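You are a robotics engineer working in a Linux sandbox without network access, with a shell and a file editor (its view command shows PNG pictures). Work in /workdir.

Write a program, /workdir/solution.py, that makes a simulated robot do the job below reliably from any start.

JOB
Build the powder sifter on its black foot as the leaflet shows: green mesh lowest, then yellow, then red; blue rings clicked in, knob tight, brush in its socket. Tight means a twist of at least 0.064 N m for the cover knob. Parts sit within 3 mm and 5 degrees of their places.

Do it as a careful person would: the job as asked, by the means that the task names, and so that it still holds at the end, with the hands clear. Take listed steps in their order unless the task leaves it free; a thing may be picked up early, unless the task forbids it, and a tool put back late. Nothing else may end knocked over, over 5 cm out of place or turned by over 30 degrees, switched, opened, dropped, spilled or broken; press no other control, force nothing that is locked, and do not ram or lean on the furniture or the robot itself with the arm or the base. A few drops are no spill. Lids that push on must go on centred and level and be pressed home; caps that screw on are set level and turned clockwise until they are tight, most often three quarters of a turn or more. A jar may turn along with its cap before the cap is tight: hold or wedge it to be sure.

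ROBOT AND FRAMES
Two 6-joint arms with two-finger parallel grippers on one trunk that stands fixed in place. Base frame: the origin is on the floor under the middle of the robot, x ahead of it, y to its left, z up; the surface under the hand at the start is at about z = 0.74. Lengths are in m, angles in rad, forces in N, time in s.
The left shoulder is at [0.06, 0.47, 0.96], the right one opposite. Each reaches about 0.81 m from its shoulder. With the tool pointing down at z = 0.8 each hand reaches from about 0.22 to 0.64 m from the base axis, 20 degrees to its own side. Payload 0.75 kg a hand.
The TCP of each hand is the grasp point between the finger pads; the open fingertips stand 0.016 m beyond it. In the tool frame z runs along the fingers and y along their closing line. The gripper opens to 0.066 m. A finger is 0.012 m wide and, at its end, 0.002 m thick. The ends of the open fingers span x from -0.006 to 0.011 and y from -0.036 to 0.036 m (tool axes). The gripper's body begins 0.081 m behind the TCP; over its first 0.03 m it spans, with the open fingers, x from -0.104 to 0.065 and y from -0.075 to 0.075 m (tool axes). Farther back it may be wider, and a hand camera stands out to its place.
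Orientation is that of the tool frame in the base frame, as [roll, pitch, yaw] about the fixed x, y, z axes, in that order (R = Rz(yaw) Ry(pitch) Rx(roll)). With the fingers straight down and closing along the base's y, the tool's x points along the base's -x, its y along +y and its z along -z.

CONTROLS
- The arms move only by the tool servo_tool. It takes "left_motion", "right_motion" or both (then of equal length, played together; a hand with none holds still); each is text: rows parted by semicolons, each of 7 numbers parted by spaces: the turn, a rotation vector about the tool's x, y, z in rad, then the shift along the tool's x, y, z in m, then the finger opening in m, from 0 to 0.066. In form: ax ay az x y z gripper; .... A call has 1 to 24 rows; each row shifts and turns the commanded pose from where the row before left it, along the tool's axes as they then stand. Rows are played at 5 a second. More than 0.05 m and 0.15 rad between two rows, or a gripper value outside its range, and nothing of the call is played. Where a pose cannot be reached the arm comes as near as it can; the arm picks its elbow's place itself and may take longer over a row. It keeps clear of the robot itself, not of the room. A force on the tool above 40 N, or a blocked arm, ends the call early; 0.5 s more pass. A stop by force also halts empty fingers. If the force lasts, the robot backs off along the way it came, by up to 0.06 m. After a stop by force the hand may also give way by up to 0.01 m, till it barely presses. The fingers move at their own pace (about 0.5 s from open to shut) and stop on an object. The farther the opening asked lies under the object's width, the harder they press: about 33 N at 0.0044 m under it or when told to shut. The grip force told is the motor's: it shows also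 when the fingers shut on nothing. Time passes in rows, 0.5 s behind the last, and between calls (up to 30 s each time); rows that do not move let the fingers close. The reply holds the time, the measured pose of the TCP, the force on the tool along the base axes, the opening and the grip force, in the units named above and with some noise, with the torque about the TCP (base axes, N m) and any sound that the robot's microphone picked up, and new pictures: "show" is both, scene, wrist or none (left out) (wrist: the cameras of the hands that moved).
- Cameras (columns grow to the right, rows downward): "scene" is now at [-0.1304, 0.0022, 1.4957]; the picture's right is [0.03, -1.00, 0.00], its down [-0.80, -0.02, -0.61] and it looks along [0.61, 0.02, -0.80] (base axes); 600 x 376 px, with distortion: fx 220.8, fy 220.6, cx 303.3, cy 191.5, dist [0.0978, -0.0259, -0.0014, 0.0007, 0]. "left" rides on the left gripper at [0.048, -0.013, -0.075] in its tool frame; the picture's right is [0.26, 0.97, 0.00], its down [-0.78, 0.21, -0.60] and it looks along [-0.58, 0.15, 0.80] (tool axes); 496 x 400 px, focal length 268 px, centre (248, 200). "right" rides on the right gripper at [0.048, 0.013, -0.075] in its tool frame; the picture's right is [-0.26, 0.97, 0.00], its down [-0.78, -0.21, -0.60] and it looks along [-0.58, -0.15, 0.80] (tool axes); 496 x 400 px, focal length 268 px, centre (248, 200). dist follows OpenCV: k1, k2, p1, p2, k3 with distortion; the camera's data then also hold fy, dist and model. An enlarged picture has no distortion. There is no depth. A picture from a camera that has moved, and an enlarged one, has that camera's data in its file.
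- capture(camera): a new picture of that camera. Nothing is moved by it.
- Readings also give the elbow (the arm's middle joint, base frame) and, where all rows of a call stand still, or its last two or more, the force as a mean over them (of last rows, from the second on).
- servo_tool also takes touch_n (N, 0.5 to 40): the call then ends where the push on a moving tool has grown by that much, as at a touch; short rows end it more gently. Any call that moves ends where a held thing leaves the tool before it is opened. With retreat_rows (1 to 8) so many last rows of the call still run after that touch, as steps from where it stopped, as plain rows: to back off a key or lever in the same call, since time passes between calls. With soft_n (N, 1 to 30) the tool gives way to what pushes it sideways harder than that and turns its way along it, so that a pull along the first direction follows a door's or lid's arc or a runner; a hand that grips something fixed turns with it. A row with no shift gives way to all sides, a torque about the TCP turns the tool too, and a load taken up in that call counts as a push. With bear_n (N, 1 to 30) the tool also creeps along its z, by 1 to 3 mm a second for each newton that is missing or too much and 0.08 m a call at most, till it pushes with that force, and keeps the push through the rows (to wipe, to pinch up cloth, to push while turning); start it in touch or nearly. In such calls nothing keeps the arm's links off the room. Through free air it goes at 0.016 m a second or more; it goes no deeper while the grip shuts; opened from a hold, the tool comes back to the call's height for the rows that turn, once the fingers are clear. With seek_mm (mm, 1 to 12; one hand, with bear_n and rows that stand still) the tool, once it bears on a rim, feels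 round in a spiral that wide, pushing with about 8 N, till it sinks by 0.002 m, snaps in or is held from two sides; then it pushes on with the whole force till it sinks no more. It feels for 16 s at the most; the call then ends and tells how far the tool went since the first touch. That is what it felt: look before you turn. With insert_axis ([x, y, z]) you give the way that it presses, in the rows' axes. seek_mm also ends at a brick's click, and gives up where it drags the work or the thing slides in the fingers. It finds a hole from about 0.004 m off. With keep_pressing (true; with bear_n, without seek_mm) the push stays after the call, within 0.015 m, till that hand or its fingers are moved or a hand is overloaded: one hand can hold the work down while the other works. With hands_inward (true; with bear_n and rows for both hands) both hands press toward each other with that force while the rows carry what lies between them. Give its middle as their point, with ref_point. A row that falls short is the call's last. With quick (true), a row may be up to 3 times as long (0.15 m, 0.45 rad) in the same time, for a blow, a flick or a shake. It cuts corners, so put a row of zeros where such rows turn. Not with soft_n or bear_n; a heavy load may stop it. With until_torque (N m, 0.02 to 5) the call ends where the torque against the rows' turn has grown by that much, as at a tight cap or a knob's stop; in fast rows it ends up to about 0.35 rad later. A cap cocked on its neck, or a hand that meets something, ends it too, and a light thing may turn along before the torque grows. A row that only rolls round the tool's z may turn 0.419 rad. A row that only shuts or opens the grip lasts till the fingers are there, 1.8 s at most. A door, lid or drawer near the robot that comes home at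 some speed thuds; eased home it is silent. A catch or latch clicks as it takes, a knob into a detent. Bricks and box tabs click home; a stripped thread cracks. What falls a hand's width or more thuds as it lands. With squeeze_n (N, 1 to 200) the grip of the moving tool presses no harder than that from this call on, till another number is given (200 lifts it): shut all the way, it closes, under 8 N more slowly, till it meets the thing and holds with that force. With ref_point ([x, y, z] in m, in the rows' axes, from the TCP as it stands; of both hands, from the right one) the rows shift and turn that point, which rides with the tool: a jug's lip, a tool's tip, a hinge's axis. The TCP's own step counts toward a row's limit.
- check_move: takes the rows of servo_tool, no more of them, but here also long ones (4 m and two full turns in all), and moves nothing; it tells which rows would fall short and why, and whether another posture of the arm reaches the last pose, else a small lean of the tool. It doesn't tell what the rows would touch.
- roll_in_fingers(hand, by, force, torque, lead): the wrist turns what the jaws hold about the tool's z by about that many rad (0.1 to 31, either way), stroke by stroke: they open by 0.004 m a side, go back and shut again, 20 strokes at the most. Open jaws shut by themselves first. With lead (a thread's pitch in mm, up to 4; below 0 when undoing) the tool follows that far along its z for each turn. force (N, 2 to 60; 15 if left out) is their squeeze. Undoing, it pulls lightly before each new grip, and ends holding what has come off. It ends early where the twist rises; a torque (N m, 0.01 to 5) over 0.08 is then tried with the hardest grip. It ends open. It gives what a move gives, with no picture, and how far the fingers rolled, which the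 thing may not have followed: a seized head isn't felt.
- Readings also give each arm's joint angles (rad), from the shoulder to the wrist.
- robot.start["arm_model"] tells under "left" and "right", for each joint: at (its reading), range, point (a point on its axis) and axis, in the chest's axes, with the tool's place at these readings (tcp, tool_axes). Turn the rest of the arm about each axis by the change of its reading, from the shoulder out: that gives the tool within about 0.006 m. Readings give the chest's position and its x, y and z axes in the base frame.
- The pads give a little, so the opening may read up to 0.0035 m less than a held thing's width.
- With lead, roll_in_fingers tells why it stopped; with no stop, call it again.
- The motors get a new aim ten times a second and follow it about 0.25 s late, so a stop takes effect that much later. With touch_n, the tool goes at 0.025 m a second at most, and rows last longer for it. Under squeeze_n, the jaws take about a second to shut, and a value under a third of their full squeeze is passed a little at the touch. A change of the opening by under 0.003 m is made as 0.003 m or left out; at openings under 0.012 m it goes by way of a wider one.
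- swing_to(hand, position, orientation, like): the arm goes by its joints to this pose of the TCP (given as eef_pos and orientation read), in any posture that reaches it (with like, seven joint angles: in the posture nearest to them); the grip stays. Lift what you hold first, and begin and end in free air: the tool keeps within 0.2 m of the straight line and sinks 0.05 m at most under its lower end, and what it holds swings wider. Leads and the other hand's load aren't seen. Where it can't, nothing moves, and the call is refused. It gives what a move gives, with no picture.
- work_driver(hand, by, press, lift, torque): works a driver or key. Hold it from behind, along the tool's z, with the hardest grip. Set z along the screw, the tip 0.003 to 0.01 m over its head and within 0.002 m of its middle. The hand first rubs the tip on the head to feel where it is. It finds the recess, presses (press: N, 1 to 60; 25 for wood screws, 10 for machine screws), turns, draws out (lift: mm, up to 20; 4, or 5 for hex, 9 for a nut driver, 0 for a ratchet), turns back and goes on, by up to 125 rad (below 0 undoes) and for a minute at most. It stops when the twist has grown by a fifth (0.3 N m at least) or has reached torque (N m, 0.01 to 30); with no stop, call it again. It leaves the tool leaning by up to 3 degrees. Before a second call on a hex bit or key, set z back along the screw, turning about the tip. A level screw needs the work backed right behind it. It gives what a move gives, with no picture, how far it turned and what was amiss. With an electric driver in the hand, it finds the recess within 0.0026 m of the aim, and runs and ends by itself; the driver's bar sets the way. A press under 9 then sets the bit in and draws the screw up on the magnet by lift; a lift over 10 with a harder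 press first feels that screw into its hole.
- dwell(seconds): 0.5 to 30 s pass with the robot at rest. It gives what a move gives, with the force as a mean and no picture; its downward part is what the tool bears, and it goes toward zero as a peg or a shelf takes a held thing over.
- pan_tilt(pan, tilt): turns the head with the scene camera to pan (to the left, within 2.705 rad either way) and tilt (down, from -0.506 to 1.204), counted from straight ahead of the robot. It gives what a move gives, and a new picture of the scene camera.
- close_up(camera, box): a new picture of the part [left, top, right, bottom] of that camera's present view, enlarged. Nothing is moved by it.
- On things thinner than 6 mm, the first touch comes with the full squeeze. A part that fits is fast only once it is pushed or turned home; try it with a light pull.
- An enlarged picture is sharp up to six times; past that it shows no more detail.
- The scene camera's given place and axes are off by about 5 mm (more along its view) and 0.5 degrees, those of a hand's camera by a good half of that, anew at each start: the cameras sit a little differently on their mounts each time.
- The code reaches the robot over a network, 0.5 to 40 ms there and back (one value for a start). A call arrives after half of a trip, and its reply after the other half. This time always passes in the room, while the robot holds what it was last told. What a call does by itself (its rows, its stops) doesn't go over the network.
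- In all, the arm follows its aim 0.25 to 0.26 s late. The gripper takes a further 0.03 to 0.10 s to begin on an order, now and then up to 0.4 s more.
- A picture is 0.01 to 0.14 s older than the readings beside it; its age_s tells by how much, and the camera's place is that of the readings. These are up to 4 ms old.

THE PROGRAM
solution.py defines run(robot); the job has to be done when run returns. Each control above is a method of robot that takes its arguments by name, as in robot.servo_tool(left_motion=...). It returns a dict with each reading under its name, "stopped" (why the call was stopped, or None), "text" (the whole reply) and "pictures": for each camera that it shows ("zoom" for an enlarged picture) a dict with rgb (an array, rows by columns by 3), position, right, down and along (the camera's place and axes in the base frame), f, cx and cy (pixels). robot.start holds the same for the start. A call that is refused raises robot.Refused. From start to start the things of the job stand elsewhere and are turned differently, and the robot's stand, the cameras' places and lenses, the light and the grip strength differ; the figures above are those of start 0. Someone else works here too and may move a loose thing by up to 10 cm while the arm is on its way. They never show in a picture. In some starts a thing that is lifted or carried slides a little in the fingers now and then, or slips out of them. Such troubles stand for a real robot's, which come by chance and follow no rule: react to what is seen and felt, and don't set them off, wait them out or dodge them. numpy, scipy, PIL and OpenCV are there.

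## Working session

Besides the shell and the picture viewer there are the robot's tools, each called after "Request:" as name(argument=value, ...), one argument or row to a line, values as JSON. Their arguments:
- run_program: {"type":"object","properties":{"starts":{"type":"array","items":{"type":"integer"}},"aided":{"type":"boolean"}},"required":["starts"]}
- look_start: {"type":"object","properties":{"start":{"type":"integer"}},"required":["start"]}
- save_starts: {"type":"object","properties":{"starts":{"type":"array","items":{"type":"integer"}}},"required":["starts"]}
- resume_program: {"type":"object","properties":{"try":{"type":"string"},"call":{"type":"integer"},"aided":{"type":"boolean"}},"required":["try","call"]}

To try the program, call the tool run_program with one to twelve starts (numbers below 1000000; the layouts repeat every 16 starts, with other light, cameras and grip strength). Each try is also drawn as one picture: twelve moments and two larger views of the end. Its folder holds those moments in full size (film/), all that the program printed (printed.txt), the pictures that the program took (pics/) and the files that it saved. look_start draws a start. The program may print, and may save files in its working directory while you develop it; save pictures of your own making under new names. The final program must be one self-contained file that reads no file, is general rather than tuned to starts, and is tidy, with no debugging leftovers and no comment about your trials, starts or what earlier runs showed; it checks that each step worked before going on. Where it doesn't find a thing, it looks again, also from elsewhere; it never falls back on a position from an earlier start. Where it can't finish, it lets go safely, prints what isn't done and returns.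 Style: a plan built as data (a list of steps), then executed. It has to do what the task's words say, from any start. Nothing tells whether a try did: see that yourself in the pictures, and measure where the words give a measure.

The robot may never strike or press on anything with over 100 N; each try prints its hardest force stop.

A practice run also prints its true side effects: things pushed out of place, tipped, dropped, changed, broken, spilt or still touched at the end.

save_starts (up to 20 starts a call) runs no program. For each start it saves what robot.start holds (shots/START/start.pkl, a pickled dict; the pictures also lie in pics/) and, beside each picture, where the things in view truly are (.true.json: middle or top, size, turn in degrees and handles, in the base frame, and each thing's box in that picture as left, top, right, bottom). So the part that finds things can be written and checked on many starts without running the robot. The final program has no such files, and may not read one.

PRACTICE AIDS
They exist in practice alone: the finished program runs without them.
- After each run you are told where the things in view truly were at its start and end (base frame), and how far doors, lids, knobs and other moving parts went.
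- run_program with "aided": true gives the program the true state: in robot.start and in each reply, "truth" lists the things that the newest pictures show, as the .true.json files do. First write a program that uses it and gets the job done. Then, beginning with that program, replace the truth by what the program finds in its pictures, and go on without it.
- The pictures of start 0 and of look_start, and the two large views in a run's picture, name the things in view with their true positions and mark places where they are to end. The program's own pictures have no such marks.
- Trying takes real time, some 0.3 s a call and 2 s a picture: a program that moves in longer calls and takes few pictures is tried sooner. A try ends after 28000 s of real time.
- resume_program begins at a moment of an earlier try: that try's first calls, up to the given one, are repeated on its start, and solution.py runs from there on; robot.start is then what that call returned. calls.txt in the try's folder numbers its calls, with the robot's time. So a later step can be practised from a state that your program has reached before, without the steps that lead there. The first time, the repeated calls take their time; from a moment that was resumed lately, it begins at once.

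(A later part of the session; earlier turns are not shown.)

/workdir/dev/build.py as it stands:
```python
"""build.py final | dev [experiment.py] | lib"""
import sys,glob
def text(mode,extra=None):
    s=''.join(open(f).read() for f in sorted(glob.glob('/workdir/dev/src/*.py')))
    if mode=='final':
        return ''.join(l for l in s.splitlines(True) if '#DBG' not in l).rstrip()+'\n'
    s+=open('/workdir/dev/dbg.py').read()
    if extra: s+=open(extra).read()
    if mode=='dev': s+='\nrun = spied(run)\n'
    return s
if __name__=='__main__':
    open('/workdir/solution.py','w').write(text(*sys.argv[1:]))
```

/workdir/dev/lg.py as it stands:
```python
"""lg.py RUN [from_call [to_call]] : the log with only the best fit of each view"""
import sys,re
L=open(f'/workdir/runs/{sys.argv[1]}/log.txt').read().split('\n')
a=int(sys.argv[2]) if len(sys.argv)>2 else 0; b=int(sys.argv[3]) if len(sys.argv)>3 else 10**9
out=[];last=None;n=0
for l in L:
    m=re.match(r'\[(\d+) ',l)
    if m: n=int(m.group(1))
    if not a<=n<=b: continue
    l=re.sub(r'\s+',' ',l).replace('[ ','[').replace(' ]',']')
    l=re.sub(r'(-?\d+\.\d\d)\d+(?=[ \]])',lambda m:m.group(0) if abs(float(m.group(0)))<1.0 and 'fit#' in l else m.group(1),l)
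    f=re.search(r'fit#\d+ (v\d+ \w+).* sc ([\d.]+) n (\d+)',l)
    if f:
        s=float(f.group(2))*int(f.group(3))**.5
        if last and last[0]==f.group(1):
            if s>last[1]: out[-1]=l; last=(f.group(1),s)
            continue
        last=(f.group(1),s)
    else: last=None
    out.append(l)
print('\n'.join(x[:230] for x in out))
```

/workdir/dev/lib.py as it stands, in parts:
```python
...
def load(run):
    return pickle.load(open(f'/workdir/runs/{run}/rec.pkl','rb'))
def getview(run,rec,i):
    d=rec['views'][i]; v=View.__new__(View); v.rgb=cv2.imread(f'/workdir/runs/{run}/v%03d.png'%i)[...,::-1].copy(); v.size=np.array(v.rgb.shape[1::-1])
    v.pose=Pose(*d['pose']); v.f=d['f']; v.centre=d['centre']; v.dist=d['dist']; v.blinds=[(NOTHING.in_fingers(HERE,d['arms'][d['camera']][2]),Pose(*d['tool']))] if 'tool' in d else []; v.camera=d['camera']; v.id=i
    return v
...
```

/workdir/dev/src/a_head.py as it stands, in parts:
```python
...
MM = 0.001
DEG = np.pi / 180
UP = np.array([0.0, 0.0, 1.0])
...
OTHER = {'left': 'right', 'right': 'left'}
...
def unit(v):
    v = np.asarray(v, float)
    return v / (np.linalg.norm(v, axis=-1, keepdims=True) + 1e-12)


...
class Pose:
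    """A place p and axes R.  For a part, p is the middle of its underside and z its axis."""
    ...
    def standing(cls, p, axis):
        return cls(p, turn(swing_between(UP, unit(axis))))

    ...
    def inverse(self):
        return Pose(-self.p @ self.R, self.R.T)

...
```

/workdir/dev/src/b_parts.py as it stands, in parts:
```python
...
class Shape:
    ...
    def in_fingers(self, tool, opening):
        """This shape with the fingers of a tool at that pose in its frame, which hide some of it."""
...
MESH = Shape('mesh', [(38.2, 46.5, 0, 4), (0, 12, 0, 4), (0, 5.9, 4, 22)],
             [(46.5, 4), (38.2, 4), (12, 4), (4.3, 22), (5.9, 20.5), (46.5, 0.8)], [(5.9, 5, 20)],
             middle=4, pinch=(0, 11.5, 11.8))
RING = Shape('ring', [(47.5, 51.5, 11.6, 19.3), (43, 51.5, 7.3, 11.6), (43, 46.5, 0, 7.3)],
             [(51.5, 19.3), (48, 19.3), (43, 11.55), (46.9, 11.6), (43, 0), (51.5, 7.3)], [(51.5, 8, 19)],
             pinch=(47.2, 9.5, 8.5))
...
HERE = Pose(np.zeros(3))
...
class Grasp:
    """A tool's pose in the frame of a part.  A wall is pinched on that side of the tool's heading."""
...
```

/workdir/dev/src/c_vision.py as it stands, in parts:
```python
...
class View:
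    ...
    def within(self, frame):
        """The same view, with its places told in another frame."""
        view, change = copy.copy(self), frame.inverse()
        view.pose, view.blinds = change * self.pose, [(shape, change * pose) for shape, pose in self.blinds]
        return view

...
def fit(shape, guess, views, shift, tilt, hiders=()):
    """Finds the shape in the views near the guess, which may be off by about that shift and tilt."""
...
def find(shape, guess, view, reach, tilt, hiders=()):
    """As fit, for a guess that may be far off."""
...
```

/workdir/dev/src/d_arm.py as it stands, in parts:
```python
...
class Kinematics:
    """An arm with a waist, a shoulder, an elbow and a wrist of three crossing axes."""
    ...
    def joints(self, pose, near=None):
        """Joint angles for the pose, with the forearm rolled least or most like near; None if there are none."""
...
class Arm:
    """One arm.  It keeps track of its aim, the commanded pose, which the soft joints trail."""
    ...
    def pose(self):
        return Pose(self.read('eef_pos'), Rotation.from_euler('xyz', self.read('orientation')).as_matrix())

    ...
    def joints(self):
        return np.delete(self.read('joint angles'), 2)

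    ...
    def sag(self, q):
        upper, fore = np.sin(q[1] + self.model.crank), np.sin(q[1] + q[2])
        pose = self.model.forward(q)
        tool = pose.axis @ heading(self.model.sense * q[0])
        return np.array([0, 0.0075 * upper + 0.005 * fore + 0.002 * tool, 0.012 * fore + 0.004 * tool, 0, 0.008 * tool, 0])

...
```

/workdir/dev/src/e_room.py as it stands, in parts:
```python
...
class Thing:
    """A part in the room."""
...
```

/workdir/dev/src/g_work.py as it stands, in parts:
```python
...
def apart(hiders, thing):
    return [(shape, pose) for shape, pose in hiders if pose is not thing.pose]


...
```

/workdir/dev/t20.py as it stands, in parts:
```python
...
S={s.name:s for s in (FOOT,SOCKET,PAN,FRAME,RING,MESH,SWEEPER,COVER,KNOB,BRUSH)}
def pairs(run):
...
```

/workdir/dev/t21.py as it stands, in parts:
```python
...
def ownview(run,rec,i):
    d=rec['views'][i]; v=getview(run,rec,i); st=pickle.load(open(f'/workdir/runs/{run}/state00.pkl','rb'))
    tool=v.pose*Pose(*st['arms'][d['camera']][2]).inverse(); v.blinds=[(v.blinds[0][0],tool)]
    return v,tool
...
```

```bash
cd /workdir/dev
cat > t23.py <<'E'
from lib import *
run='018_start8'; R=load(run)
st=pickle.load(open('/workdir/runs/017_start8/state15.pkl','rb')); m=Kinematics(st['model']['right'],np.array([0,0,.96]))
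class A: model=m
prev=None
for r in R['arm'][:36]:
    q=m.joints(Pose(*r['pose']),r['q']); qa=r['qa']
    if q is None or qa is None: continue
    print(r['call'],'q',q.round(3),'dq',((q-prev)*1e3).round(0) if prev is not None else '','aim-q+sag',((qa-q+Arm.sag(A,q))*1e3).round(1),'f',r['force']); prev=q
E
python t23.py
```

```text
2 q [ 0.712  0.296  1.525 -0.     0.53  -0.004] dq  aim-q+sag [  2.6 -20.3   7.3   0.1   1.1   4.4] f [ 4.1  2.5 -3.1]
3 q [ 0.682  0.65   0.993  0.162  0.589 -0.073] dq [ -30.  354. -533.  162.   60.  -68.] aim-q+sag [-0.9  4.8 -0.1  0.8  3.7  3.9] f [-11.9  -8.9  -1.8]
5 q [ 0.683  0.69   1.074  0.198  0.468 -0.11 ] dq [   1.   40.   82.   35. -122.  -37.] aim-q+sag [ 3.5  4.9  2.6 -8.6  5.7  9.7] f [1.2 0.4 3. ]
6 q [ 0.524  0.896  0.732  0.857  0.957 -1.071] dq [-159.  206. -342.  659.  489. -961.] aim-q+sag [-0.   7.6 -6.5  7.2  6.3 -2.5] f [-14.5  -7.1  -0.2]
7 q [ 0.525  0.899  0.728  0.858  0.956 -1.06 ] dq [ 0.  3. -4.  1. -1. 11.] aim-q+sag [  4.5 -23.5  15.1  -3.7  -2.5  -3.8] f [10.9  6.8  1.7]
9 q [ 0.552  0.829  0.858  0.812  0.82  -0.98 ] dq [  27.  -70.  130.  -45. -136.   80.] aim-q+sag [  3.6 -29.5  23.2   3.8  -9.   -3.5] f [16.4 10.4 -0.6]
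11 q [ 0.584  0.778  0.958  0.743  0.69  -0.859] dq [  32.  -51.  100.  -69. -130.  121.] aim-q+sag [  2.  -31.9  17.    1.1  -4.7   2.7] f [17.1  9.6 -2.9]
13 q [ 0.617  0.739  1.024  0.627  0.584 -0.679] dq [  33.  -39.   65. -116. -106.  180.] aim-q+sag [  2.4 -30.2  14.1  -4.7  -4.9   7.5] f [15.6  9.5 -2.2]
15 q [ 0.654  0.713  1.063  0.433  0.497 -0.415] dq [  37.  -26.   40. -195.  -87.  263.] aim-q+sag [  0.8 -27.6  10.3   0.5   3.6   1.1] f [13.6  9.6 -2.1]
17 q [ 0.691  0.712  1.064  0.19   0.469 -0.095] dq [  37.   -1.    1. -242.  -28.  320.] aim-q+sag [  1.  -29.5  11.6 -11.3  -4.2   4.6] f [ 7.4  5.2 -3.1]
19 q [ 0.727  0.711  1.061 -0.07   0.479  0.234] dq [  37.   -1.   -3. -260.   11.  329.] aim-q+sag [  1.5  -7.7  -6.7 -23.1   9.7  17.4] f [-3.6 -2.9 -4.1]
21 q [ 0.765  0.715  1.021 -0.312  0.545  0.544] dq [  38.    4.  -41. -243.   66.  310.] aim-q+sag [-0.2  7.  -3.2 -6.4  8.1  1.9] f [-8.3 -9.5  0.2]
23 q [ 0.799  0.744  0.963 -0.468  0.64   0.765] dq [  34.   29.  -57. -156.   95.  221.] aim-q+sag [  0.1   9.3 -10.   -7.3  14.5   2. ] f [ -9.9 -10.3  -1.1]
25 q [ 0.83   0.794  0.867 -0.568  0.766  0.923] dq [  31.   50.  -96. -100.  127.  159.] aim-q+sag [ 0.6  7.9 -9.3 -4.6 15.3 -1.2] f [-10.8 -11.3  -1. ]
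27 q [ 0.856  0.867  0.727 -0.629  0.916  1.03 ] dq [  27.   73. -140.  -60.  149.  106.] aim-q+sag [  1.5   6.3 -10.   -0.3  16.5  -4.8] f [-10.4 -14.2  -0.9]
29 q [ 0.517  0.872  0.749  0.856  0.949 -1.089] dq [ -339.     6.    21.  1484.    33. -2118.] aim-q+sag [ -3.7   9.8 -13.    9.9  16.4  -1.1] f [-13.1  -7.9  -1.1]
30 q [ 0.517  0.877  0.747  0.85   0.951 -1.08 ] dq [-0.  4. -1. -6.  2.  8.] aim-q+sag [  1.4 -22.6   6.4   6.    4.    0.5] f [16.7  9.7 -1.1]
32 q [ 0.538  0.816  0.881  0.841  0.81  -1.026] dq [  21.  -60.  134.   -9. -142.   54.] aim-q+sag [  1.4 -29.1  13.   -2.2  -0.5   7.7] f [18.4  9.3 -2.1]
34 q [ 0.56   0.761  0.966  0.774  0.699 -0.896] dq [  22.  -55.   85.  -67. -110.  130.] aim-q+sag [  4.4 -28.4  14.   -4.6  -6.6   5.1] f [15.9  9.5 -1.6]
36 q [ 0.602  0.717  1.03   0.646  0.589 -0.699] dq [  42.  -44.   64. -128. -110.  197.] aim-q+sag [  1.4 -27.2   9.6  -8.2  -0.6   6.1] f [15.   8.4 -1. ]
38 q [ 0.636  0.691  1.058  0.456  0.525 -0.439] dq [  34.  -26.   28. -189.  -64.  260.] aim-q+sag [  1.4 -26.5   8.  -13.1   0.5  10.7] f [14.7 10.3 -0.3]
40 q [ 0.67   0.67   1.089  0.215  0.476 -0.136] dq [  34.  -21.   30. -241.  -49.  303.] aim-q+sag [  1.3 -24.4   7.1 -14.3  -1.7   8.7] f [14.7 10.6 -0.4]
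42 q [ 0.711  0.669  1.061 -0.07   0.502  0.214] dq [  41.   -1.  -28. -285.   26.  350.] aim-q+sag [-1.6  4.   7.   0.2 -4.5 -1.1] f [-3.5 -2.7  1.2]
44 q [ 0.746  0.696  1.058 -0.291  0.525  0.517] dq [  35.   26.   -2. -220.   23.  303.] aim-q+sag [  0.8   4.8   3.5 -14.9   7.4   6.4] f [-7.5 -7.5 -0.6]
46 q [ 0.782  0.724  1.008 -0.461  0.622  0.75 ] dq [  36.   28.  -51. -171.   96.  233.] aim-q+sag [  0.8   6.7  -4.7 -10.8  11.6   5. ] f [ -9.8 -11.   -0.3]
48 q [ 0.817  0.769  0.921 -0.56   0.748  0.911] dq [ 35.  44. -87. -99. 126. 161.] aim-q+sag [  1.6   5.3  -3.  -15.9  12.2  11.2] f [ -9.6 -10.7  -0.5]
50 q [ 0.851  0.847  0.766 -0.62   0.913  1.022] dq [  35.   79. -155.  -60.  165.  111.] aim-q+sag [  1.1   4.8  -0.6 -10.6   8.5   5. ] f [-11.7 -12.5  -0.7]
52 q [ 0.51   0.886  0.712  0.859  0.967 -1.068] dq [ -341.    39.   -54.  1479.    55. -2090.] aim-q+sag [ 0.8  9.2 -9.9 10.1 13.6 -5.1] f [-15.3  -8.2  -0.3]
53 q [ 0.531  0.823  0.838  0.821  0.847 -0.997] dq [  21.  -62.  125.  -38. -121.   71.] aim-q+sag [  5.7 -35.4  25.7  -2.8 -13.5   9.4] f [16.8  9.1 -0.4]
54 q [ 0.534  0.814  0.85   0.808  0.839 -0.981] dq [  3.  -9.  13. -14.  -8.  16.] aim-q+sag [  2.6 -26.4  13.2  11.   -5.3  -7. ] f [0.7 0.6 0.2]
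55 q [ 0.846  0.854  0.774 -0.608  0.916  1.024] dq [  312.    40.   -76. -1415.    78.  2005.] aim-q+sag [ 5.6 14.4  5.8 -3.5 11.9  8.4] f [-8.3 -8.6  3.6]
56 q [ 0.85   0.858  0.764 -0.627  0.919  1.031] dq [  4.   4. -10. -19.   3.   7.] aim-q+sag [  1.6  -3.5   5.6 -11.   -5.4   1.8] f [-10.4 -11.1   0. ]
57 q [ 0.849  0.856  0.766 -0.627  0.915  1.027] dq [-0. -2.  2.  0. -4. -4.] aim-q+sag [  2.1  -2.    3.5 -11.2  -1.4   5.7] f [-8.7 -9.2 -1. ]
59 q [ 0.511  0.896  0.694  0.855  0.976 -1.068] dq [ -338.    39.   -72.  1482.    61. -2095.] aim-q+sag [-0.4 -0.5  8.7 13.8  5.1 -5.7] f [-13.5  -7.8  -0.4]
60 q [ 0.535  0.824  0.839  0.82   0.842 -0.99 ] dq [  24.  -72.  145.  -35. -133.   77.] aim-q+sag [  1.8 -36.   24.2  -1.6  -9.2   2.2] f [16.9  9.5 -1.1]
61 q [ 0.535  0.816  0.853  0.815  0.831 -0.99 ] dq [  0.  -8.  14.  -5. -11.   0.] aim-q+sag [  1.4 -28.1  10.    3.3   1.9   1.8] f [10.6  5.4 -0.2]
```

```bash
cd /workdir/dev; cat > t24.py <<'E'
from t21 import *
for run in sys.argv[1:]:
    for rec,f,i,lean in pairs(run):
        if f['shape']!='sweeper': continue
        sh=S[f['shape']]; v,tool=ownview(run,rec,i)
        g=Grasp(sh,0,lean,0); nom=tool*g.tool.inverse()
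        try: r=fit(sh,HERE,[v.within(nom)],np.array([3,.7,3])*MM,np.array([1.5,6])*DEG)
        except Setback as e: print(e); continue
        hid=[(S[n],Pose(*p)) for n,p in f['hiders']]
        ring=[p for s,p in hid if s is RING][-1]; base=[p for s,p in hid if s is MESH][-1]
        v.blinds.append((sh,nom*r.pose))
        a=find(RING,ring,v,0.02,4*DEG,apart(hid,Thing(RING,ring)))
        ch=ring*Pose.standing(a.pose.p,a.pose.axis).inverse(); v=v.within(ch.inverse())
        b=fit(MESH,base,[v],np.array([1,1,.2])*MM,.1*DEG,apart(hid,Thing(MESH,base)))
        ch=base*Pose.standing(b.pose.p,b.pose.axis).inverse()*ch
        P=ch*nom*r.pose
        w=getview(run,rec,i+1); held=sh.in_fingers((nom*r.pose).inverse()*tool,rec['views'][i]['arms'][rec['views'][i]['camera']][2]+.002)
        try: q=find(held,P,w,0.008,2*DEG,hid)
        except Setback as e: print(e); continue
        s=unit(P.p-w.pose.p); d=q.pose.p-P.p; side=unit(np.cross(s,UP)); 
        print(run[4:],'v%d'%i,'%.0f'%(lean/DEG),'ring %.2f %d mesh %.2f'%(a.score,a.count,b.score),((b.pose.p-base.p)*1e3).round(1),'own',((P.p-base.p)*1e3).round(1),'| w %.2f'%q.score,(np.array([d@side,d@np.cross(side,s),d@s])*1e3).round(1),((q.pose.axis-P.axis)[:2]/DEG).round(1))
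E
python t24.py 017_start0 017_start6 017_start8 | sed 's/  */ /g' | awk 'NR<4 || NR>24'
```

```text
start0 v81 12 ring 0.69 297 mesh 0.59 [-0.6 -0.2 -0.2] own [-3.9 -0.9 57.2] | w 0.51 [-1. 3.3 4.1] [0.4 0.6]
start0 v83 12 ring 0.61 324 mesh 0.39 [-0.7 -0.1 -0.4] own [ 2.2 7.4 34.6] | w 0.53 [-1.5 3.3 6.4] [-0. 0.9]
start0 v85 12 ring 0.69 325 mesh 0.53 [-0.6 -0.1 -0.2] own [ 2.1 7.3 33.9] | w 0.51 [-1.5 3.6 4.7] [0.3 0.8]
start0 v129 12 ring 0.63 348 mesh 0.38 [ 0.6 0.7 -0.2] own [-0.7 4.8 22.5] | w 0.59 [-3.4 2.6 3.8] [1.1 1. ]
start0 v131 12 ring 0.63 351 mesh 0.35 [ 0.6 0.8 -0.2] own [-0.4 4.9 22.5] | w 0.59 [-3.6 2.6 3.3] [1.3 1. ]
start0 v136 12 ring 0.69 297 mesh 0.61 [ 0.4 0.6 -0.2] own [-2.5 3.6 59.5] | w 0.48 [-0.6 -0.3 1.3] [-1.1 -0.8]
start0 v138 12 ring 0.61 319 mesh 0.37 [ 0.5 0.7 -0.4] own [ 2.2 1.5 36.2] | w 0.53 [-0.2 -0.2 0.3] [0.4 0.5]
start0 v140 12 ring 0.59 348 mesh 0.33 [ 0.6 0.7 -0.2] own [ 0.7 0.1 27.4] | w 0.55 [0.3 0.1 2.9] [0.9 0.7]
start0 v142 12 ring 0.60 370 mesh 0.42 [ 0.8 0.5 -0.2] own [ 0.2 -0.6 18.5] | w 0.56 [0.2 0.2 3.4] [1. 1.]
start0 v144 12 ring 0.60 363 mesh 0.42 [ 0.9 0.4 -0.2] own [ 0.5 -0.3 10.4] | w 0.59 [-0.1 0. 2.8] [0.8 0.7]
start0 v196 12 ring 0.71 307 mesh 0.49 [-0.1 0. -0.1] own [-6.1 1. 56.8] | w 0.54 [0.5 0.4 2.2] [0.5 0.5]
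start0 v198 12 ring 0.61 320 mesh 0.42 [ 0. 0.2 -0.3] own [ 3.2 3.5 35.2] | w 0.58 [1.2 0.2 3.7] [0.2 0.8]
start0 v200 12 ring 0.62 389 mesh 0.41 [ 0.1 0.2 -0.3] own [-0.7 -1.1 26.1] | w 0.54 [1.4 0.2 4.4] [0.2 0.7]
start0 v202 12 ring 0.61 363 mesh 0.40 [ 0.1 0.2 -0.3] own [ 0.8 -0. 26.7] | w 0.54 [1.8 0.1 3.1] [0.5 0.8]
start0 v204 12 ring 0.61 381 mesh 0.43 [ 0.6 0.3 -0.3] own [ 0.4 -0.1 17.6] | w 0.56 [ 1.3 -0.1 1.4] [1.2 0.5]
start0 v206 12 ring 0.60 378 mesh 0.41 [ 0.9 0.3 -0.3] own [ 0.5 0.2 11.6] | w 0.53 [0.9 0.2 2.6] [0.5 0.8]
start0 v259 46 ring 0.67 315 mesh 0.39 [-0.1 0.2 -0.1] own [-4.8 2.7 61.4] | w 0.60 [-0.2 0.7 1.4] [-0.7 0.4]
start0 v261 46 ring 0.65 218 mesh 0.44 [ 0.1 0. -0.2] own [-10.1 11.3 47.6] | w 0.70 [-0.9 0.4 2.5] [ 0.5 -1.1]
start0 v263 46 ring 0.65 70 mesh 0.39 [-0.1 0.1 -0.1] own [-10.2 11.2 47.5] | w 0.68 [-0.8 0.4 2.1] [-0.8 -0.2]
start0 v265 46 ring 0.58 66 mesh 0.28 [1.8 1. 0. ] own [-6.4 7.9 44.3] | w 0.70 [-3.8 2.4 2.1] [-0.1 -2.7]
start0 v267 46 ring 0.71 53 mesh 0.28 [-0.7 -1.2 0. ] own [-7.4 6.8 44.1] | w 0.68 [-3.2 3. 2.7] [0.1 0.8]
start0 v269 46 ring 0.61 268 mesh 0.39 [ 0.1 0. -0.2] own [-11.3 10.2 39.4] | w 0.69 [-0.8 0.5 1.8] [ 0.2 -1.3]
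start0 v271 46 ring 0.55 112 mesh 0.35 [-0.1 0.1 -0.2] own [-11.4 10.3 39.2] | w 0.69 [-0.8 0.4 1.1] [-0.4 -0.5]
start0 v273 46 ring 0.63 67 mesh 0.39 [-0.1 0.1 -0.3] own [-7.2 6.4 43.4] | w 0.69 [-0.7 0.3 2.2] [-0.2 -1. ]
start0 v275 46 ring 0.65 243 mesh 0.36 [ 0. 0. -0.1] own [-7.7 6.9 42.9] | w 0.67 [-0.1 0.2 1.2] [-0.7 -0.4]
start0 v277 46 ring 0.62 269 mesh 0.38 [ 0.1 -0. -0.2] own [-7.7 6. 31.8] | w 0.66 [-0.8 -1.2 1.5] [ 0. -1.1]
start0 v279 46 ring 0.60 135 mesh 0.34 [-0. 0. -0.1] own [-8.3 6.8 29.1] | w 0.66 [-0.2 -0.1 0.8] [-0.6 -0.5]
start0 v281 46 ring 0.25 251 mesh 0.24 [ 0.4 -0.6 0.1] own [-3.3 5.7 22.7] | w 0.67 [-6.3 -0. 2. ] [-3.1 -1.9]
start0 v283 46 ring 0.27 261 mesh 0.22 [-1.4 0.7 -0.2] own [-0. 0.3 22.7] | w 0.62 [-11.3 2.4 5.8] [-4.3 3.4]
start0 v285 46 ring 0.60 278 mesh 0.40 [ 0.1 0. -0.1] own [-8.4 7.6 21.8] | w 0.65 [-2.3 1.4 2. ] [ 0.1 -1.1]
start0 v287 46 ring 0.27 263 mesh 0.19 [-0.6 0.1 -0. ] own [-1. 1.2 22.6] | w 0.25 [ 5.5 -11. -1.6] [0. 0.9]
start0 v291 46 ring 0.62 280 mesh 0.34 [ 0. 0.1 -0.1] own [-8.3 7.7 21.7] | w 0.65 [-5.4 2.6 3.1] [-0.5 -0.1]
start6 v78 22 ring 0.68 272 mesh 0.50 [-0.3 -0.7 -0.1] own [-1.8 -2.1 60.6] | w 0.51 [ 0.8 -0.6 3. ] [0.1 0.1]
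start6 v80 22 ring 0.63 349 mesh 0.41 [-0.1 -0.6 -0.3] own [ 2.3 1.8 36.7] | w 0.57 [ 0.9 -0.9 3.1] [0.7 0.7]
start6 v82 22 ring 0.64 368 mesh 0.44 [ 0. -0.5 -0.4] own [ 1.6 -0. 26.5] | w 0.56 [ 0.6 -0.6 3.5] [0.9 0.7]
start6 v84 22 ring 0.63 383 mesh 0.43 [ 0. -0.5 -0.3] own [-0.3 0.4 25.2] | w 0.58 [ 0.8 -1.1 3.7] [0.9 0.8]
start6 v86 22 ring 0.63 380 mesh 0.42 [ 0.1 -0. -0.3] own [ 0.1 0.9 19.8] | w 0.59 [ 0.2 -1. 2.8] [0.8 1. ]
start6 v88 22 ring 0.62 399 mesh 0.41 [-0. 0.1 -0.2] own [-0.7 -0.2 15. ] | w 0.59 [-0. -1.1 3.2] [0.5 1.1]
start6 v90 22 ring 0.62 394 mesh 0.41 [-0. 0. -0.3] own [-0.2 0.2 11.4] | w 0.61 [ 0.3 -1.1 2.5] [1. 1.1]
start6 v140 30 ring 0.58 294 mesh 0.59 [-0. 0.1 -0.1] own [-1.8 4.6 63.7] | w 0.54 [-0. 0.7 4.3] [ 0.5 -0.9]
start6 v142 30 ring 0.30 229 mesh 0.25 [-0.6 -1.4 0. ] own [ 1.8 8.7 49.7] | w 0.58 [-8.6 -2.8 -5.3] [ 2.8 -4.7]
start6 v144 30 ring 0.67 370 mesh 0.41 [ 0.2 -0.1 -0.3] own [-0.5 -0. 24.6] | w 0.62 [-0.6 0.6 2.6] [ 0.8 -1.6]
start6 v146 30 ring 0.67 401 mesh 0.46 [ 0.2 -0.1 -0.2] own [-0.1 -0.2 16.8] | w 0.64 [-0.6 0.7 2.5] [ 0.8 -1.5]
start6 v148 30 ring 0.67 381 mesh 0.44 [ 0. -0. -0.2] own [-0.2 -0. 10.4] | w 0.68 [-0.5 0.4 2.4] [ 1. -1.6]
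start6 v201 30 ring 0.69 311 mesh 0.35 [-0.3 -0.3 -0. ] own [ 3.8 3.7 63.5] | w 0.55 [-0.1 1.4 2.4] [ 0.3 -0.6]
start6 v205 30 ring 0.65 247 mesh 0.22 [-0.7 0.3 -0.1] own [-2.8 -8.2 35.2] | w 0.68 [-3.3 1.9 2.6] [ 0.1 -0.4]
start6 v207 30 ring 0.66 183 mesh 0.37 [-0.7 0.3 -0.2] own [ 0.6 6.1 54.3] | w 0.60 [-2.3 2.1 2.5] [ 0.4 -2. ]
start6 v209 30 ring 0.51 15 mesh 0.17 [-0.4 -1. 0. ] own [ 7.3 5.3 40.2] | w 0.25 [7.2 5.9 0.2] [1. 1.5]
start6 v211 30 ring 0.60 73 mesh 0.26 [-0.8 -1.7 -0. ] own [-7.5 4.2 46.4] | w 0.66 [-3.7 4.9 4.5] [ 1.9 -0.4]
start6 v213 30 ring 0.46 120 mesh 0.25 [-1.1 -1.9 -0. ] own [-7.9 4.8 37.9] | w 0.68 [-3.8 4.8 4.1] [ 1.9 -0.5]
start6 v215 30 ring 0.51 97 mesh 0.27 [-0.9 -1.4 0. ] own [-7.6 4.6 38.1] | w 0.65 [-4.1 4.6 3.3] [1.5 1.2]
start6 v217 30 ring 0.63 265 mesh 0.45 [-0.6 0.2 -0.2] own [-8.5 6.5 47.7] | w 0.66 [-1.8 1.6 3.7] [ 0.2 -1. ]
start6 v219 30 ring 0.69 232 mesh 0.48 [-0.7 0.3 -0.2] own [-6.8 4.6 63.8] | w 0.62 [-2.5 1.5 3.7] [ 0.4 -1. ]
start6 v221 30 ring 0.66 386 mesh 0.40 [-0.6 0.2 -0.2] own [ 1. -1.7 24.3] | w 0.65 [-2.9 1.2 3.6] [ 0.6 -1.4]
start6 v223 30 ring 0.65 372 mesh 0.44 [-0.6 0.2 -0.2] own [ 2.6 -0.7 27.1] | w 0.62 [-1.7 1. 3.4] [ 0.5 -1.2]
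start6 v225 30 ring 0.66 375 mesh 0.41 [ 1. -0.2 -0.2] own [ 1.4 -0.6 17.2] | w 0.66 [-1.1 1.9 3. ] [ 0.8 -1.5]
start6 v227 30 ring 0.70 358 mesh 0.44 [ 1. -0.2 -0.1] own [ 1.3 -0.6 9.2] | w 0.69 [-0.9 1.9 2.5] [ 0.9 -1.5]
start8 v94 41 ring 0.60 401 mesh 0.50 [-0.7 -0.2 -0.2] own [ 2.1 0.7 59.7] | w 0.60 [1.9 0.6 2.2] [-1.1 -0. ]
start8 v96 41 ring 0.53 460 mesh 0.44 [-0.3 0. -0.5] own [-0.4 2.2 32.5] | w 0.60 [ 1.5 -0.2 2.6] [0.5 0.1]
start8 v98 41 ring 0.57 433 mesh 0.47 [-0.4 -0.1 -0.5] own [ 1.6 -1.6 24.5] | w 0.62 [ 0.4 -0.7 3. ] [-0.7 -0.2]
start8 v100 41 ring 0.55 430 mesh 0.49 [-0.5 -0.1 -0.5] own [ 0. -0.5 18.7] | w 0.60 [ 0.7 -0.6 2.9] [-0.8 -0.2]
start8 v102 41 ring 0.55 425 mesh 0.49 [-0.4 -0.1 -0.5] own [ 0.5 -0.2 17.7] | w 0.59 [ 1. -0.2 3.1] [-0.7 -0. ]
start8 v104 41 ring 0.55 399 mesh 0.46 [-0.5 -0.1 -0.5] own [ 1. 0.6 12.5] | w 0.64 [2.1 0.3 3.2] [-0.3 1.5]
start8 v106 41 ring 0.59 362 mesh 0.39 [-0.7 -0.3 -0. ] own [-0.3 0.1 6.7] | w 0.60 [1.5 0.6 3.3] [-0.3 2.2]
start8 v159 46 ring 0.55 368 mesh 0.52 [-0.2 -0.3 -0.1] own [ 1.5 2.9 61.4] | w 0.55 [-0.7 0.5 2.5] [-0.7 -0.3]
start8 v161 46 ring 0.54 457 mesh 0.45 [ 0.1 -0.4 -0.2] own [-1.3 -2.4 36.9] | w 0.61 [-0.4 0.4 2. ] [ 0. -0.9]
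start8 v163 46 ring 0.58 418 mesh 0.45 [ 0.1 -0.4 -0.2] own [ 1.2 0.4 24.8] | w 0.61 [-0.4 0.5 2.5] [ 0.2 -1.3]
start8 v165 46 ring 0.58 408 mesh 0.44 [ 0.1 -0.4 -0.2] own [ 0.5 0.1 23.6] | w 0.62 [-0.3 0.6 2.1] [ 0.1 -1.2]
start8 v167 46 ring 0.58 398 mesh 0.45 [ 0.1 -0.4 -0.2] own [ 1.2 -0.2 21.4] | w 0.63 [-0.8 0.6 1.8] [ 0.1 -1.3]
start8 v169 46 ring 0.59 394 mesh 0.44 [-0.1 -0.2 -0.2] own [ 1.1 0. 16.6] | w 0.61 [-1.2 0.9 1.8] [ 0.3 -1.3]
start8 v171 46 ring 0.58 342 mesh 0.49 [-0.2 0.2 -0.1] own [ 0.2 -0.3 10.6] | w 0.62 [-1.7 1.3 1.9] [ 0.5 -1.3]
start8 v230 46 ring 0.53 313 mesh 0.29 [ 0.2 -0.1 -0. ] own [ 1.9 4.3 61.3] | w 0.53 [-0.4 0.2 2.2] [-0.7 0.5]
start8 v232 46 ring 0.54 323 mesh 0.32 [ 0.2 0.7 -0.2] own [ 5.7 -2. 42.2] | w 0.60 [-0.6 -0.2 1.4] [1.1 0.6]
start8 v234 46 ring 0.53 437 mesh 0.35 [ 0.3 0.6 -0.2] own [-0.9 0.6 24.6] | w 0.60 [-0.8 0.3 2.1] [ 0.7 -0.5]
start8 v236 46 ring 0.51 450 mesh 0.32 [ 0.3 0.6 -0.2] own [ 2.4 -0.5 28.4] | w 0.61 [-1.3 0.4 1.7] [ 0.7 -0.7]
start8 v238 46 ring 0.53 425 mesh 0.36 [ 0.3 0.6 -0.2] own [-0.4 1. 23.2] | w 0.60 [-1.4 0.6 2.5] [ 0.5 -0.9]
start8 v240 46 ring 0.50 451 mesh 0.34 [ 0.3 0.6 -0.2] own [ 1.7 -2.8 28.4] | w 0.60 [-1.7 0.3 2.3] [ 0.9 -0.8]
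start8 v242 46 ring 0.53 425 mesh 0.35 [ 0.3 0.6 -0.2] own [ 1.1 1.8 22.9] | w 0.62 [-1. -0.3 2.8] [ 0.6 -0.6]
start8 v244 46 ring 0.51 452 mesh 0.33 [ 0.3 0.6 -0.2] own [ 1.4 -1.7 27.1] | w 0.58 [-1.2 0.3 1.9] [ 0.9 -0.8]
start8 v246 46 ring 0.55 417 mesh 0.39 [ 0.2 0.6 -0.1] own [ 0.1 -0.9 16.6] | w 0.64 [-1.1 0.4 1.3] [ 0.7 -1.1]
start8 v248 46 ring 0.58 401 mesh 0.38 [ 0.1 0.5 -0.1] own [ 0.6 -1.2 13.6] | w 0.63 [-1.5 0.5 1.3] [ 0.8 -1.1]
start8 v250 46 ring 0.59 379 mesh 0.35 [ 0. 0.4 -0.1] own [ 1.1 -1.6 8.6] | w 0.61 [-1.8 0.6 1.3] [ 1.1 -1.2]
```

```bash
cd /workdir/dev; cat > t25.py <<'E'
from lib import *
run=sys.argv[1]; R=load(run); a,b=int(sys.argv[2]),int(sys.argv[3])
st=pickle.load(open(f'/workdir/runs/{run}/state00.pkl','rb')); M={s:Kinematics(st['model'][s],np.array([0,0,.96])) for s in OTHER}
prev={}
for r in R['arm']:
    m=M[r['side']]
    class A: model=m
    q=m.joints(Pose(*r['pose']),r['q']); qa=r['qa']
    if q is None or qa is None: continue
    p=prev.get(r['side'])
    if a<=r['call']<=b and p: print(r['call'],r['side'][0],r['kind'][:2],'q',q.round(2),'daim',((r['aim'][0]-p[1])*1e3).round(1),'dpos',((r['pose'][0]-p[2])*1e3).round(1),'dqa',((qa-p[3])*1e3).round(0),'trail',((qa-q+Arm.sag(A,q))*1e3).round(0))
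    prev[r['side']]=(q,r['aim'][0],r['pose'][0],qa)
E
python lg.py 017_start8 555 610 | grep -E 'gap|STEP' | cut -c1-120; python t25.py 017_start8 560 600 | sed 's/  */ /g'
```

```text
[563 665s] STEP 12 sweeper
[586 693s] gap [3.71 -8.09 -49.70] tilt [-4.83 2.16] [-12.5 12.2 -3.6] w 19.4
[589 698s] gap [-4.71 2.36 -38.34] tilt [4.45 -1.64] [2.4 -1.9 4.3] w 19.4
[592 701s] gap [1.61 -0.91 -20.80] tilt [-1.18 0.16] [4. -2.8 3.] w 19.4
[595 705s] gap [-1.35 0.17 -24.78] tilt [-0.65 -1.86] [-1. 2.1 2.] w 19.4
[598 708s] gap [1.66 -1.67 -19.70] tilt [0.94 -0.28] [2.9 -2.7 3.8] w 19.4
[601 712s] gap [-0.09 2.56 -24.77] tilt [-0.36 0.34] [1.1 -0.2 3.6] w 19.4
[604 716s] gap [-0.32 -2.81 -17.94] tilt [0.19 -0.28] [2.4 -2.2 3.] w 19.4
[607 719s] gap [-0.41 1.31 -23.34] tilt [0.17 0.05] [2.4 -2.5 3.5] w 19.4
[610 721s] gap [0.85 0.60 -13.01] tilt [-0.12 -0.06] [3.9 -3. 2.2] w 19.4
560 l sw q [ 0.47 0.72 0.67 0.53 1.37 -0.97] daim [26.3 18. 27.5] dpos [22.9 20.2 40.4] dqa [ -11. 290. -809. -656. 670. 523.] trail [ -0. 8. -11. -4. 11. 5.]
561 r se q [0.63 0.73 1.08 0.03 0.52 0.13] daim [0. 0. 0.] dpos [-0.8 -0.3 -2.2] dqa [0. 0. 0. 0. 0. 0.] trail [ 1. 2. -1. 1. 6. -2.]
562 r se q [0.63 0.7 1.02 0.03 0.6 0.13] daim [ 2. 0.7 54.7] dpos [ 1.7 1. 31.8] dqa [ 0. -44. -87. -10. 95. 12.] trail [ 1. -20. -24. -7. 22. 9.]
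563 r sw q [ 0.71 0.34 1.59 -0.29 0.44 0.39] daim [-99.6 -47. -7. ] dpos [-96.2 -46. 8.4] dqa [ 83. -366. 610. -319. -182. 255.] trail [ 3. -25. 13. -11. -1. 5.]
564 l sw q [ 0.57 0.72 1.26 -0.42 1.28 1.95] daim [ -33.3 158.5 -203. ] dpos [ -34.1 160.1 -199.2] dqa [ 103. -10. 624. -955. -102. 2919.] trail [ 3. -3. 14. -8. -6. 5.]
565 l se q [ 0.57 0.72 1.27 -0.42 1.27 1.95] daim [0. 0. 0.] dpos [-0.7 -0.1 -1.8] dqa [0. 0. 0. 0. 0. 0.] trail [ 1. -3. 6. -4. 2. 1.]
567 l sw q [ 0.65 0.72 1.58 -0.95 1.08 2.11] daim [ -1.6 32.2 -29.7] dpos [ -2.8 33.7 -33. ] dqa [ 81. -13. 318. -535. -201. 164.] trail [ 2. -15. 11. -9. -4. 5.]
568 l se q [ 0.65 0.74 1.59 -0.97 1.06 2.15] daim [ -0.1 0.1 -18. ] dpos [ -1. 1.2 -12.6] dqa [ -0. 39. -2. -17. -21. 36.] trail [ 2. 2. -0. -7. -3. 3.]
570 l se q [ 0.65 0.74 1.59 -1. 1.04 2.18] daim [ 3.3 -0.1 0.4] dpos [ 4.6 -1. 1.8] dqa [ -1. 0. 6. -28. -14. 29.] trail [ 1. 3. 3. -4. -3. -0.]
572 l se q [ 0.65 0.77 1.6 -1.02 1.02 2.21] daim [ -0.3 0.4 -16.4] dpos [ -1. -0.2 -15.6] dqa [ -0. 37. -3. -17. -18. 33.] trail [ 1. 7. -1. -7. 1. 0.]
574 l se q [ 0.65 0.79 1.59 -1.03 1.02 2.22] daim [ 0. 0.5 -5.7] dpos [ 0.9 0.6 -4.7] dqa [-1. 13. -1. -7. -7. 11.] trail [ 0. 7. 1. -1. -3. 7.]
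575 l se q [ 0.65 0.79 1.59 -1.03 1.02 2.21] daim [0. 0. 0.] dpos [0.4 0. 0.2] dqa [0. 0. 0. 0. 0. 0.] trail [ 0. 6. 1. 2. -3. 12.]
576 l se q [ 0.65 0.72 1.6 -0.98 1.06 2.15] daim [-3.2 2.4 39.1] dpos [-4.7 1.2 24.8] dqa [ 0. -96. 25. 40. 43. -70.] trail [ -1. -26. 13. -8. 4. 3.]
577 l sw q [ 0.73 0.35 1.56 0.02 0.44 -0.02] daim [ -25.6 -222.3 186.9] dpos [ -24.3 -222.6 177.6] dqa [ 78. -365. -71. 1003. -610. -2172.] trail [ -1. -22. -6. -4. 11. 5.]
578 r sw q [ 0.41 0.54 0.88 0.54 1.37 -1.01] daim [ 29. -41.5 86. ] dpos [ 28.3 -41.3 98.3] dqa [ -307. 225. -728. 842. 933. -1411.] trail [ 0. 3. 2. 5. 2. -4.]
579 r se q [ 0.41 0.54 0.88 0.54 1.37 -1.02] daim [0. 0. 0.] dpos [0. 0.4 0.3] dqa [0. 0. 0. 0. 0. 0.] trail [-0. 3. 2. 5. 3. 0.]
583 l sw q [ 0.73 0.35 1.56 0.02 0.44 -0.02] daim [0. 0. 0.] dpos [ 0.6 -0.1 2.1] dqa [0. 0. 0. 0. 0. 0.] trail [ -1. -20. -3. -4. 11. 4.]
584 l sw q [ 0.73 0.81 0.76 0.01 0.76 -0.01] daim [ 87.9 -79.8 -6.4] dpos [ 88. -79.5 4.9] dqa [ 2. 482. -798. -6. 313. 8.] trail [ 0. 8. -7. -4. 9. 5.]
587 l se q [0.73 0.97 0.48 0.03 0.96 0. ] daim [ 3.1 -8. -21.8] dpos [ 5.5 -7.1 -18.6] dqa [ -0. 158. -269. 24. 199. 7.] trail [ 2. 8. 0. 3. 7. -6.]
590 l se q [ 0.74 0.83 0.85 -0.01 0.66 0.02] daim [ -7.5 3. -16.6] dpos [ -8. 3.8 -18.1] dqa [ 13. -143. 363. -43. -298. 16.] trail [ 3. 5. 1. -2. 7. -1.]
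593 l se q [0.74 0.85 0.78 0.01 0.72 0. ] daim [ 2.1 -1. 1.3] dpos [ 3.1 -1.4 4.6] dqa [ -4. 25. -59. 18. 52. -9.] trail [ 4. 5. 10. -2. 4. 3.]
596 l se q [ 0.73 0.83 0.84 0.04 0.67 -0.01] daim [-1.2 0.9 -2.8] dpos [-2.4 2.2 -5.2] dqa [ -7. -18. 49. 42. -45. -14.] trail [ 3. 10. -5. 3. 9. -2.]
599 l se q [0.73 0.83 0.83 0.03 0.66 0. ] daim [ 1.3 -1.5 2.2] dpos [ 1.7 -3.5 4.9] dqa [ 2. -0. 1. -10. -16. 4.] trail [ 0. 5. 12. 10. 1. -8.]
```

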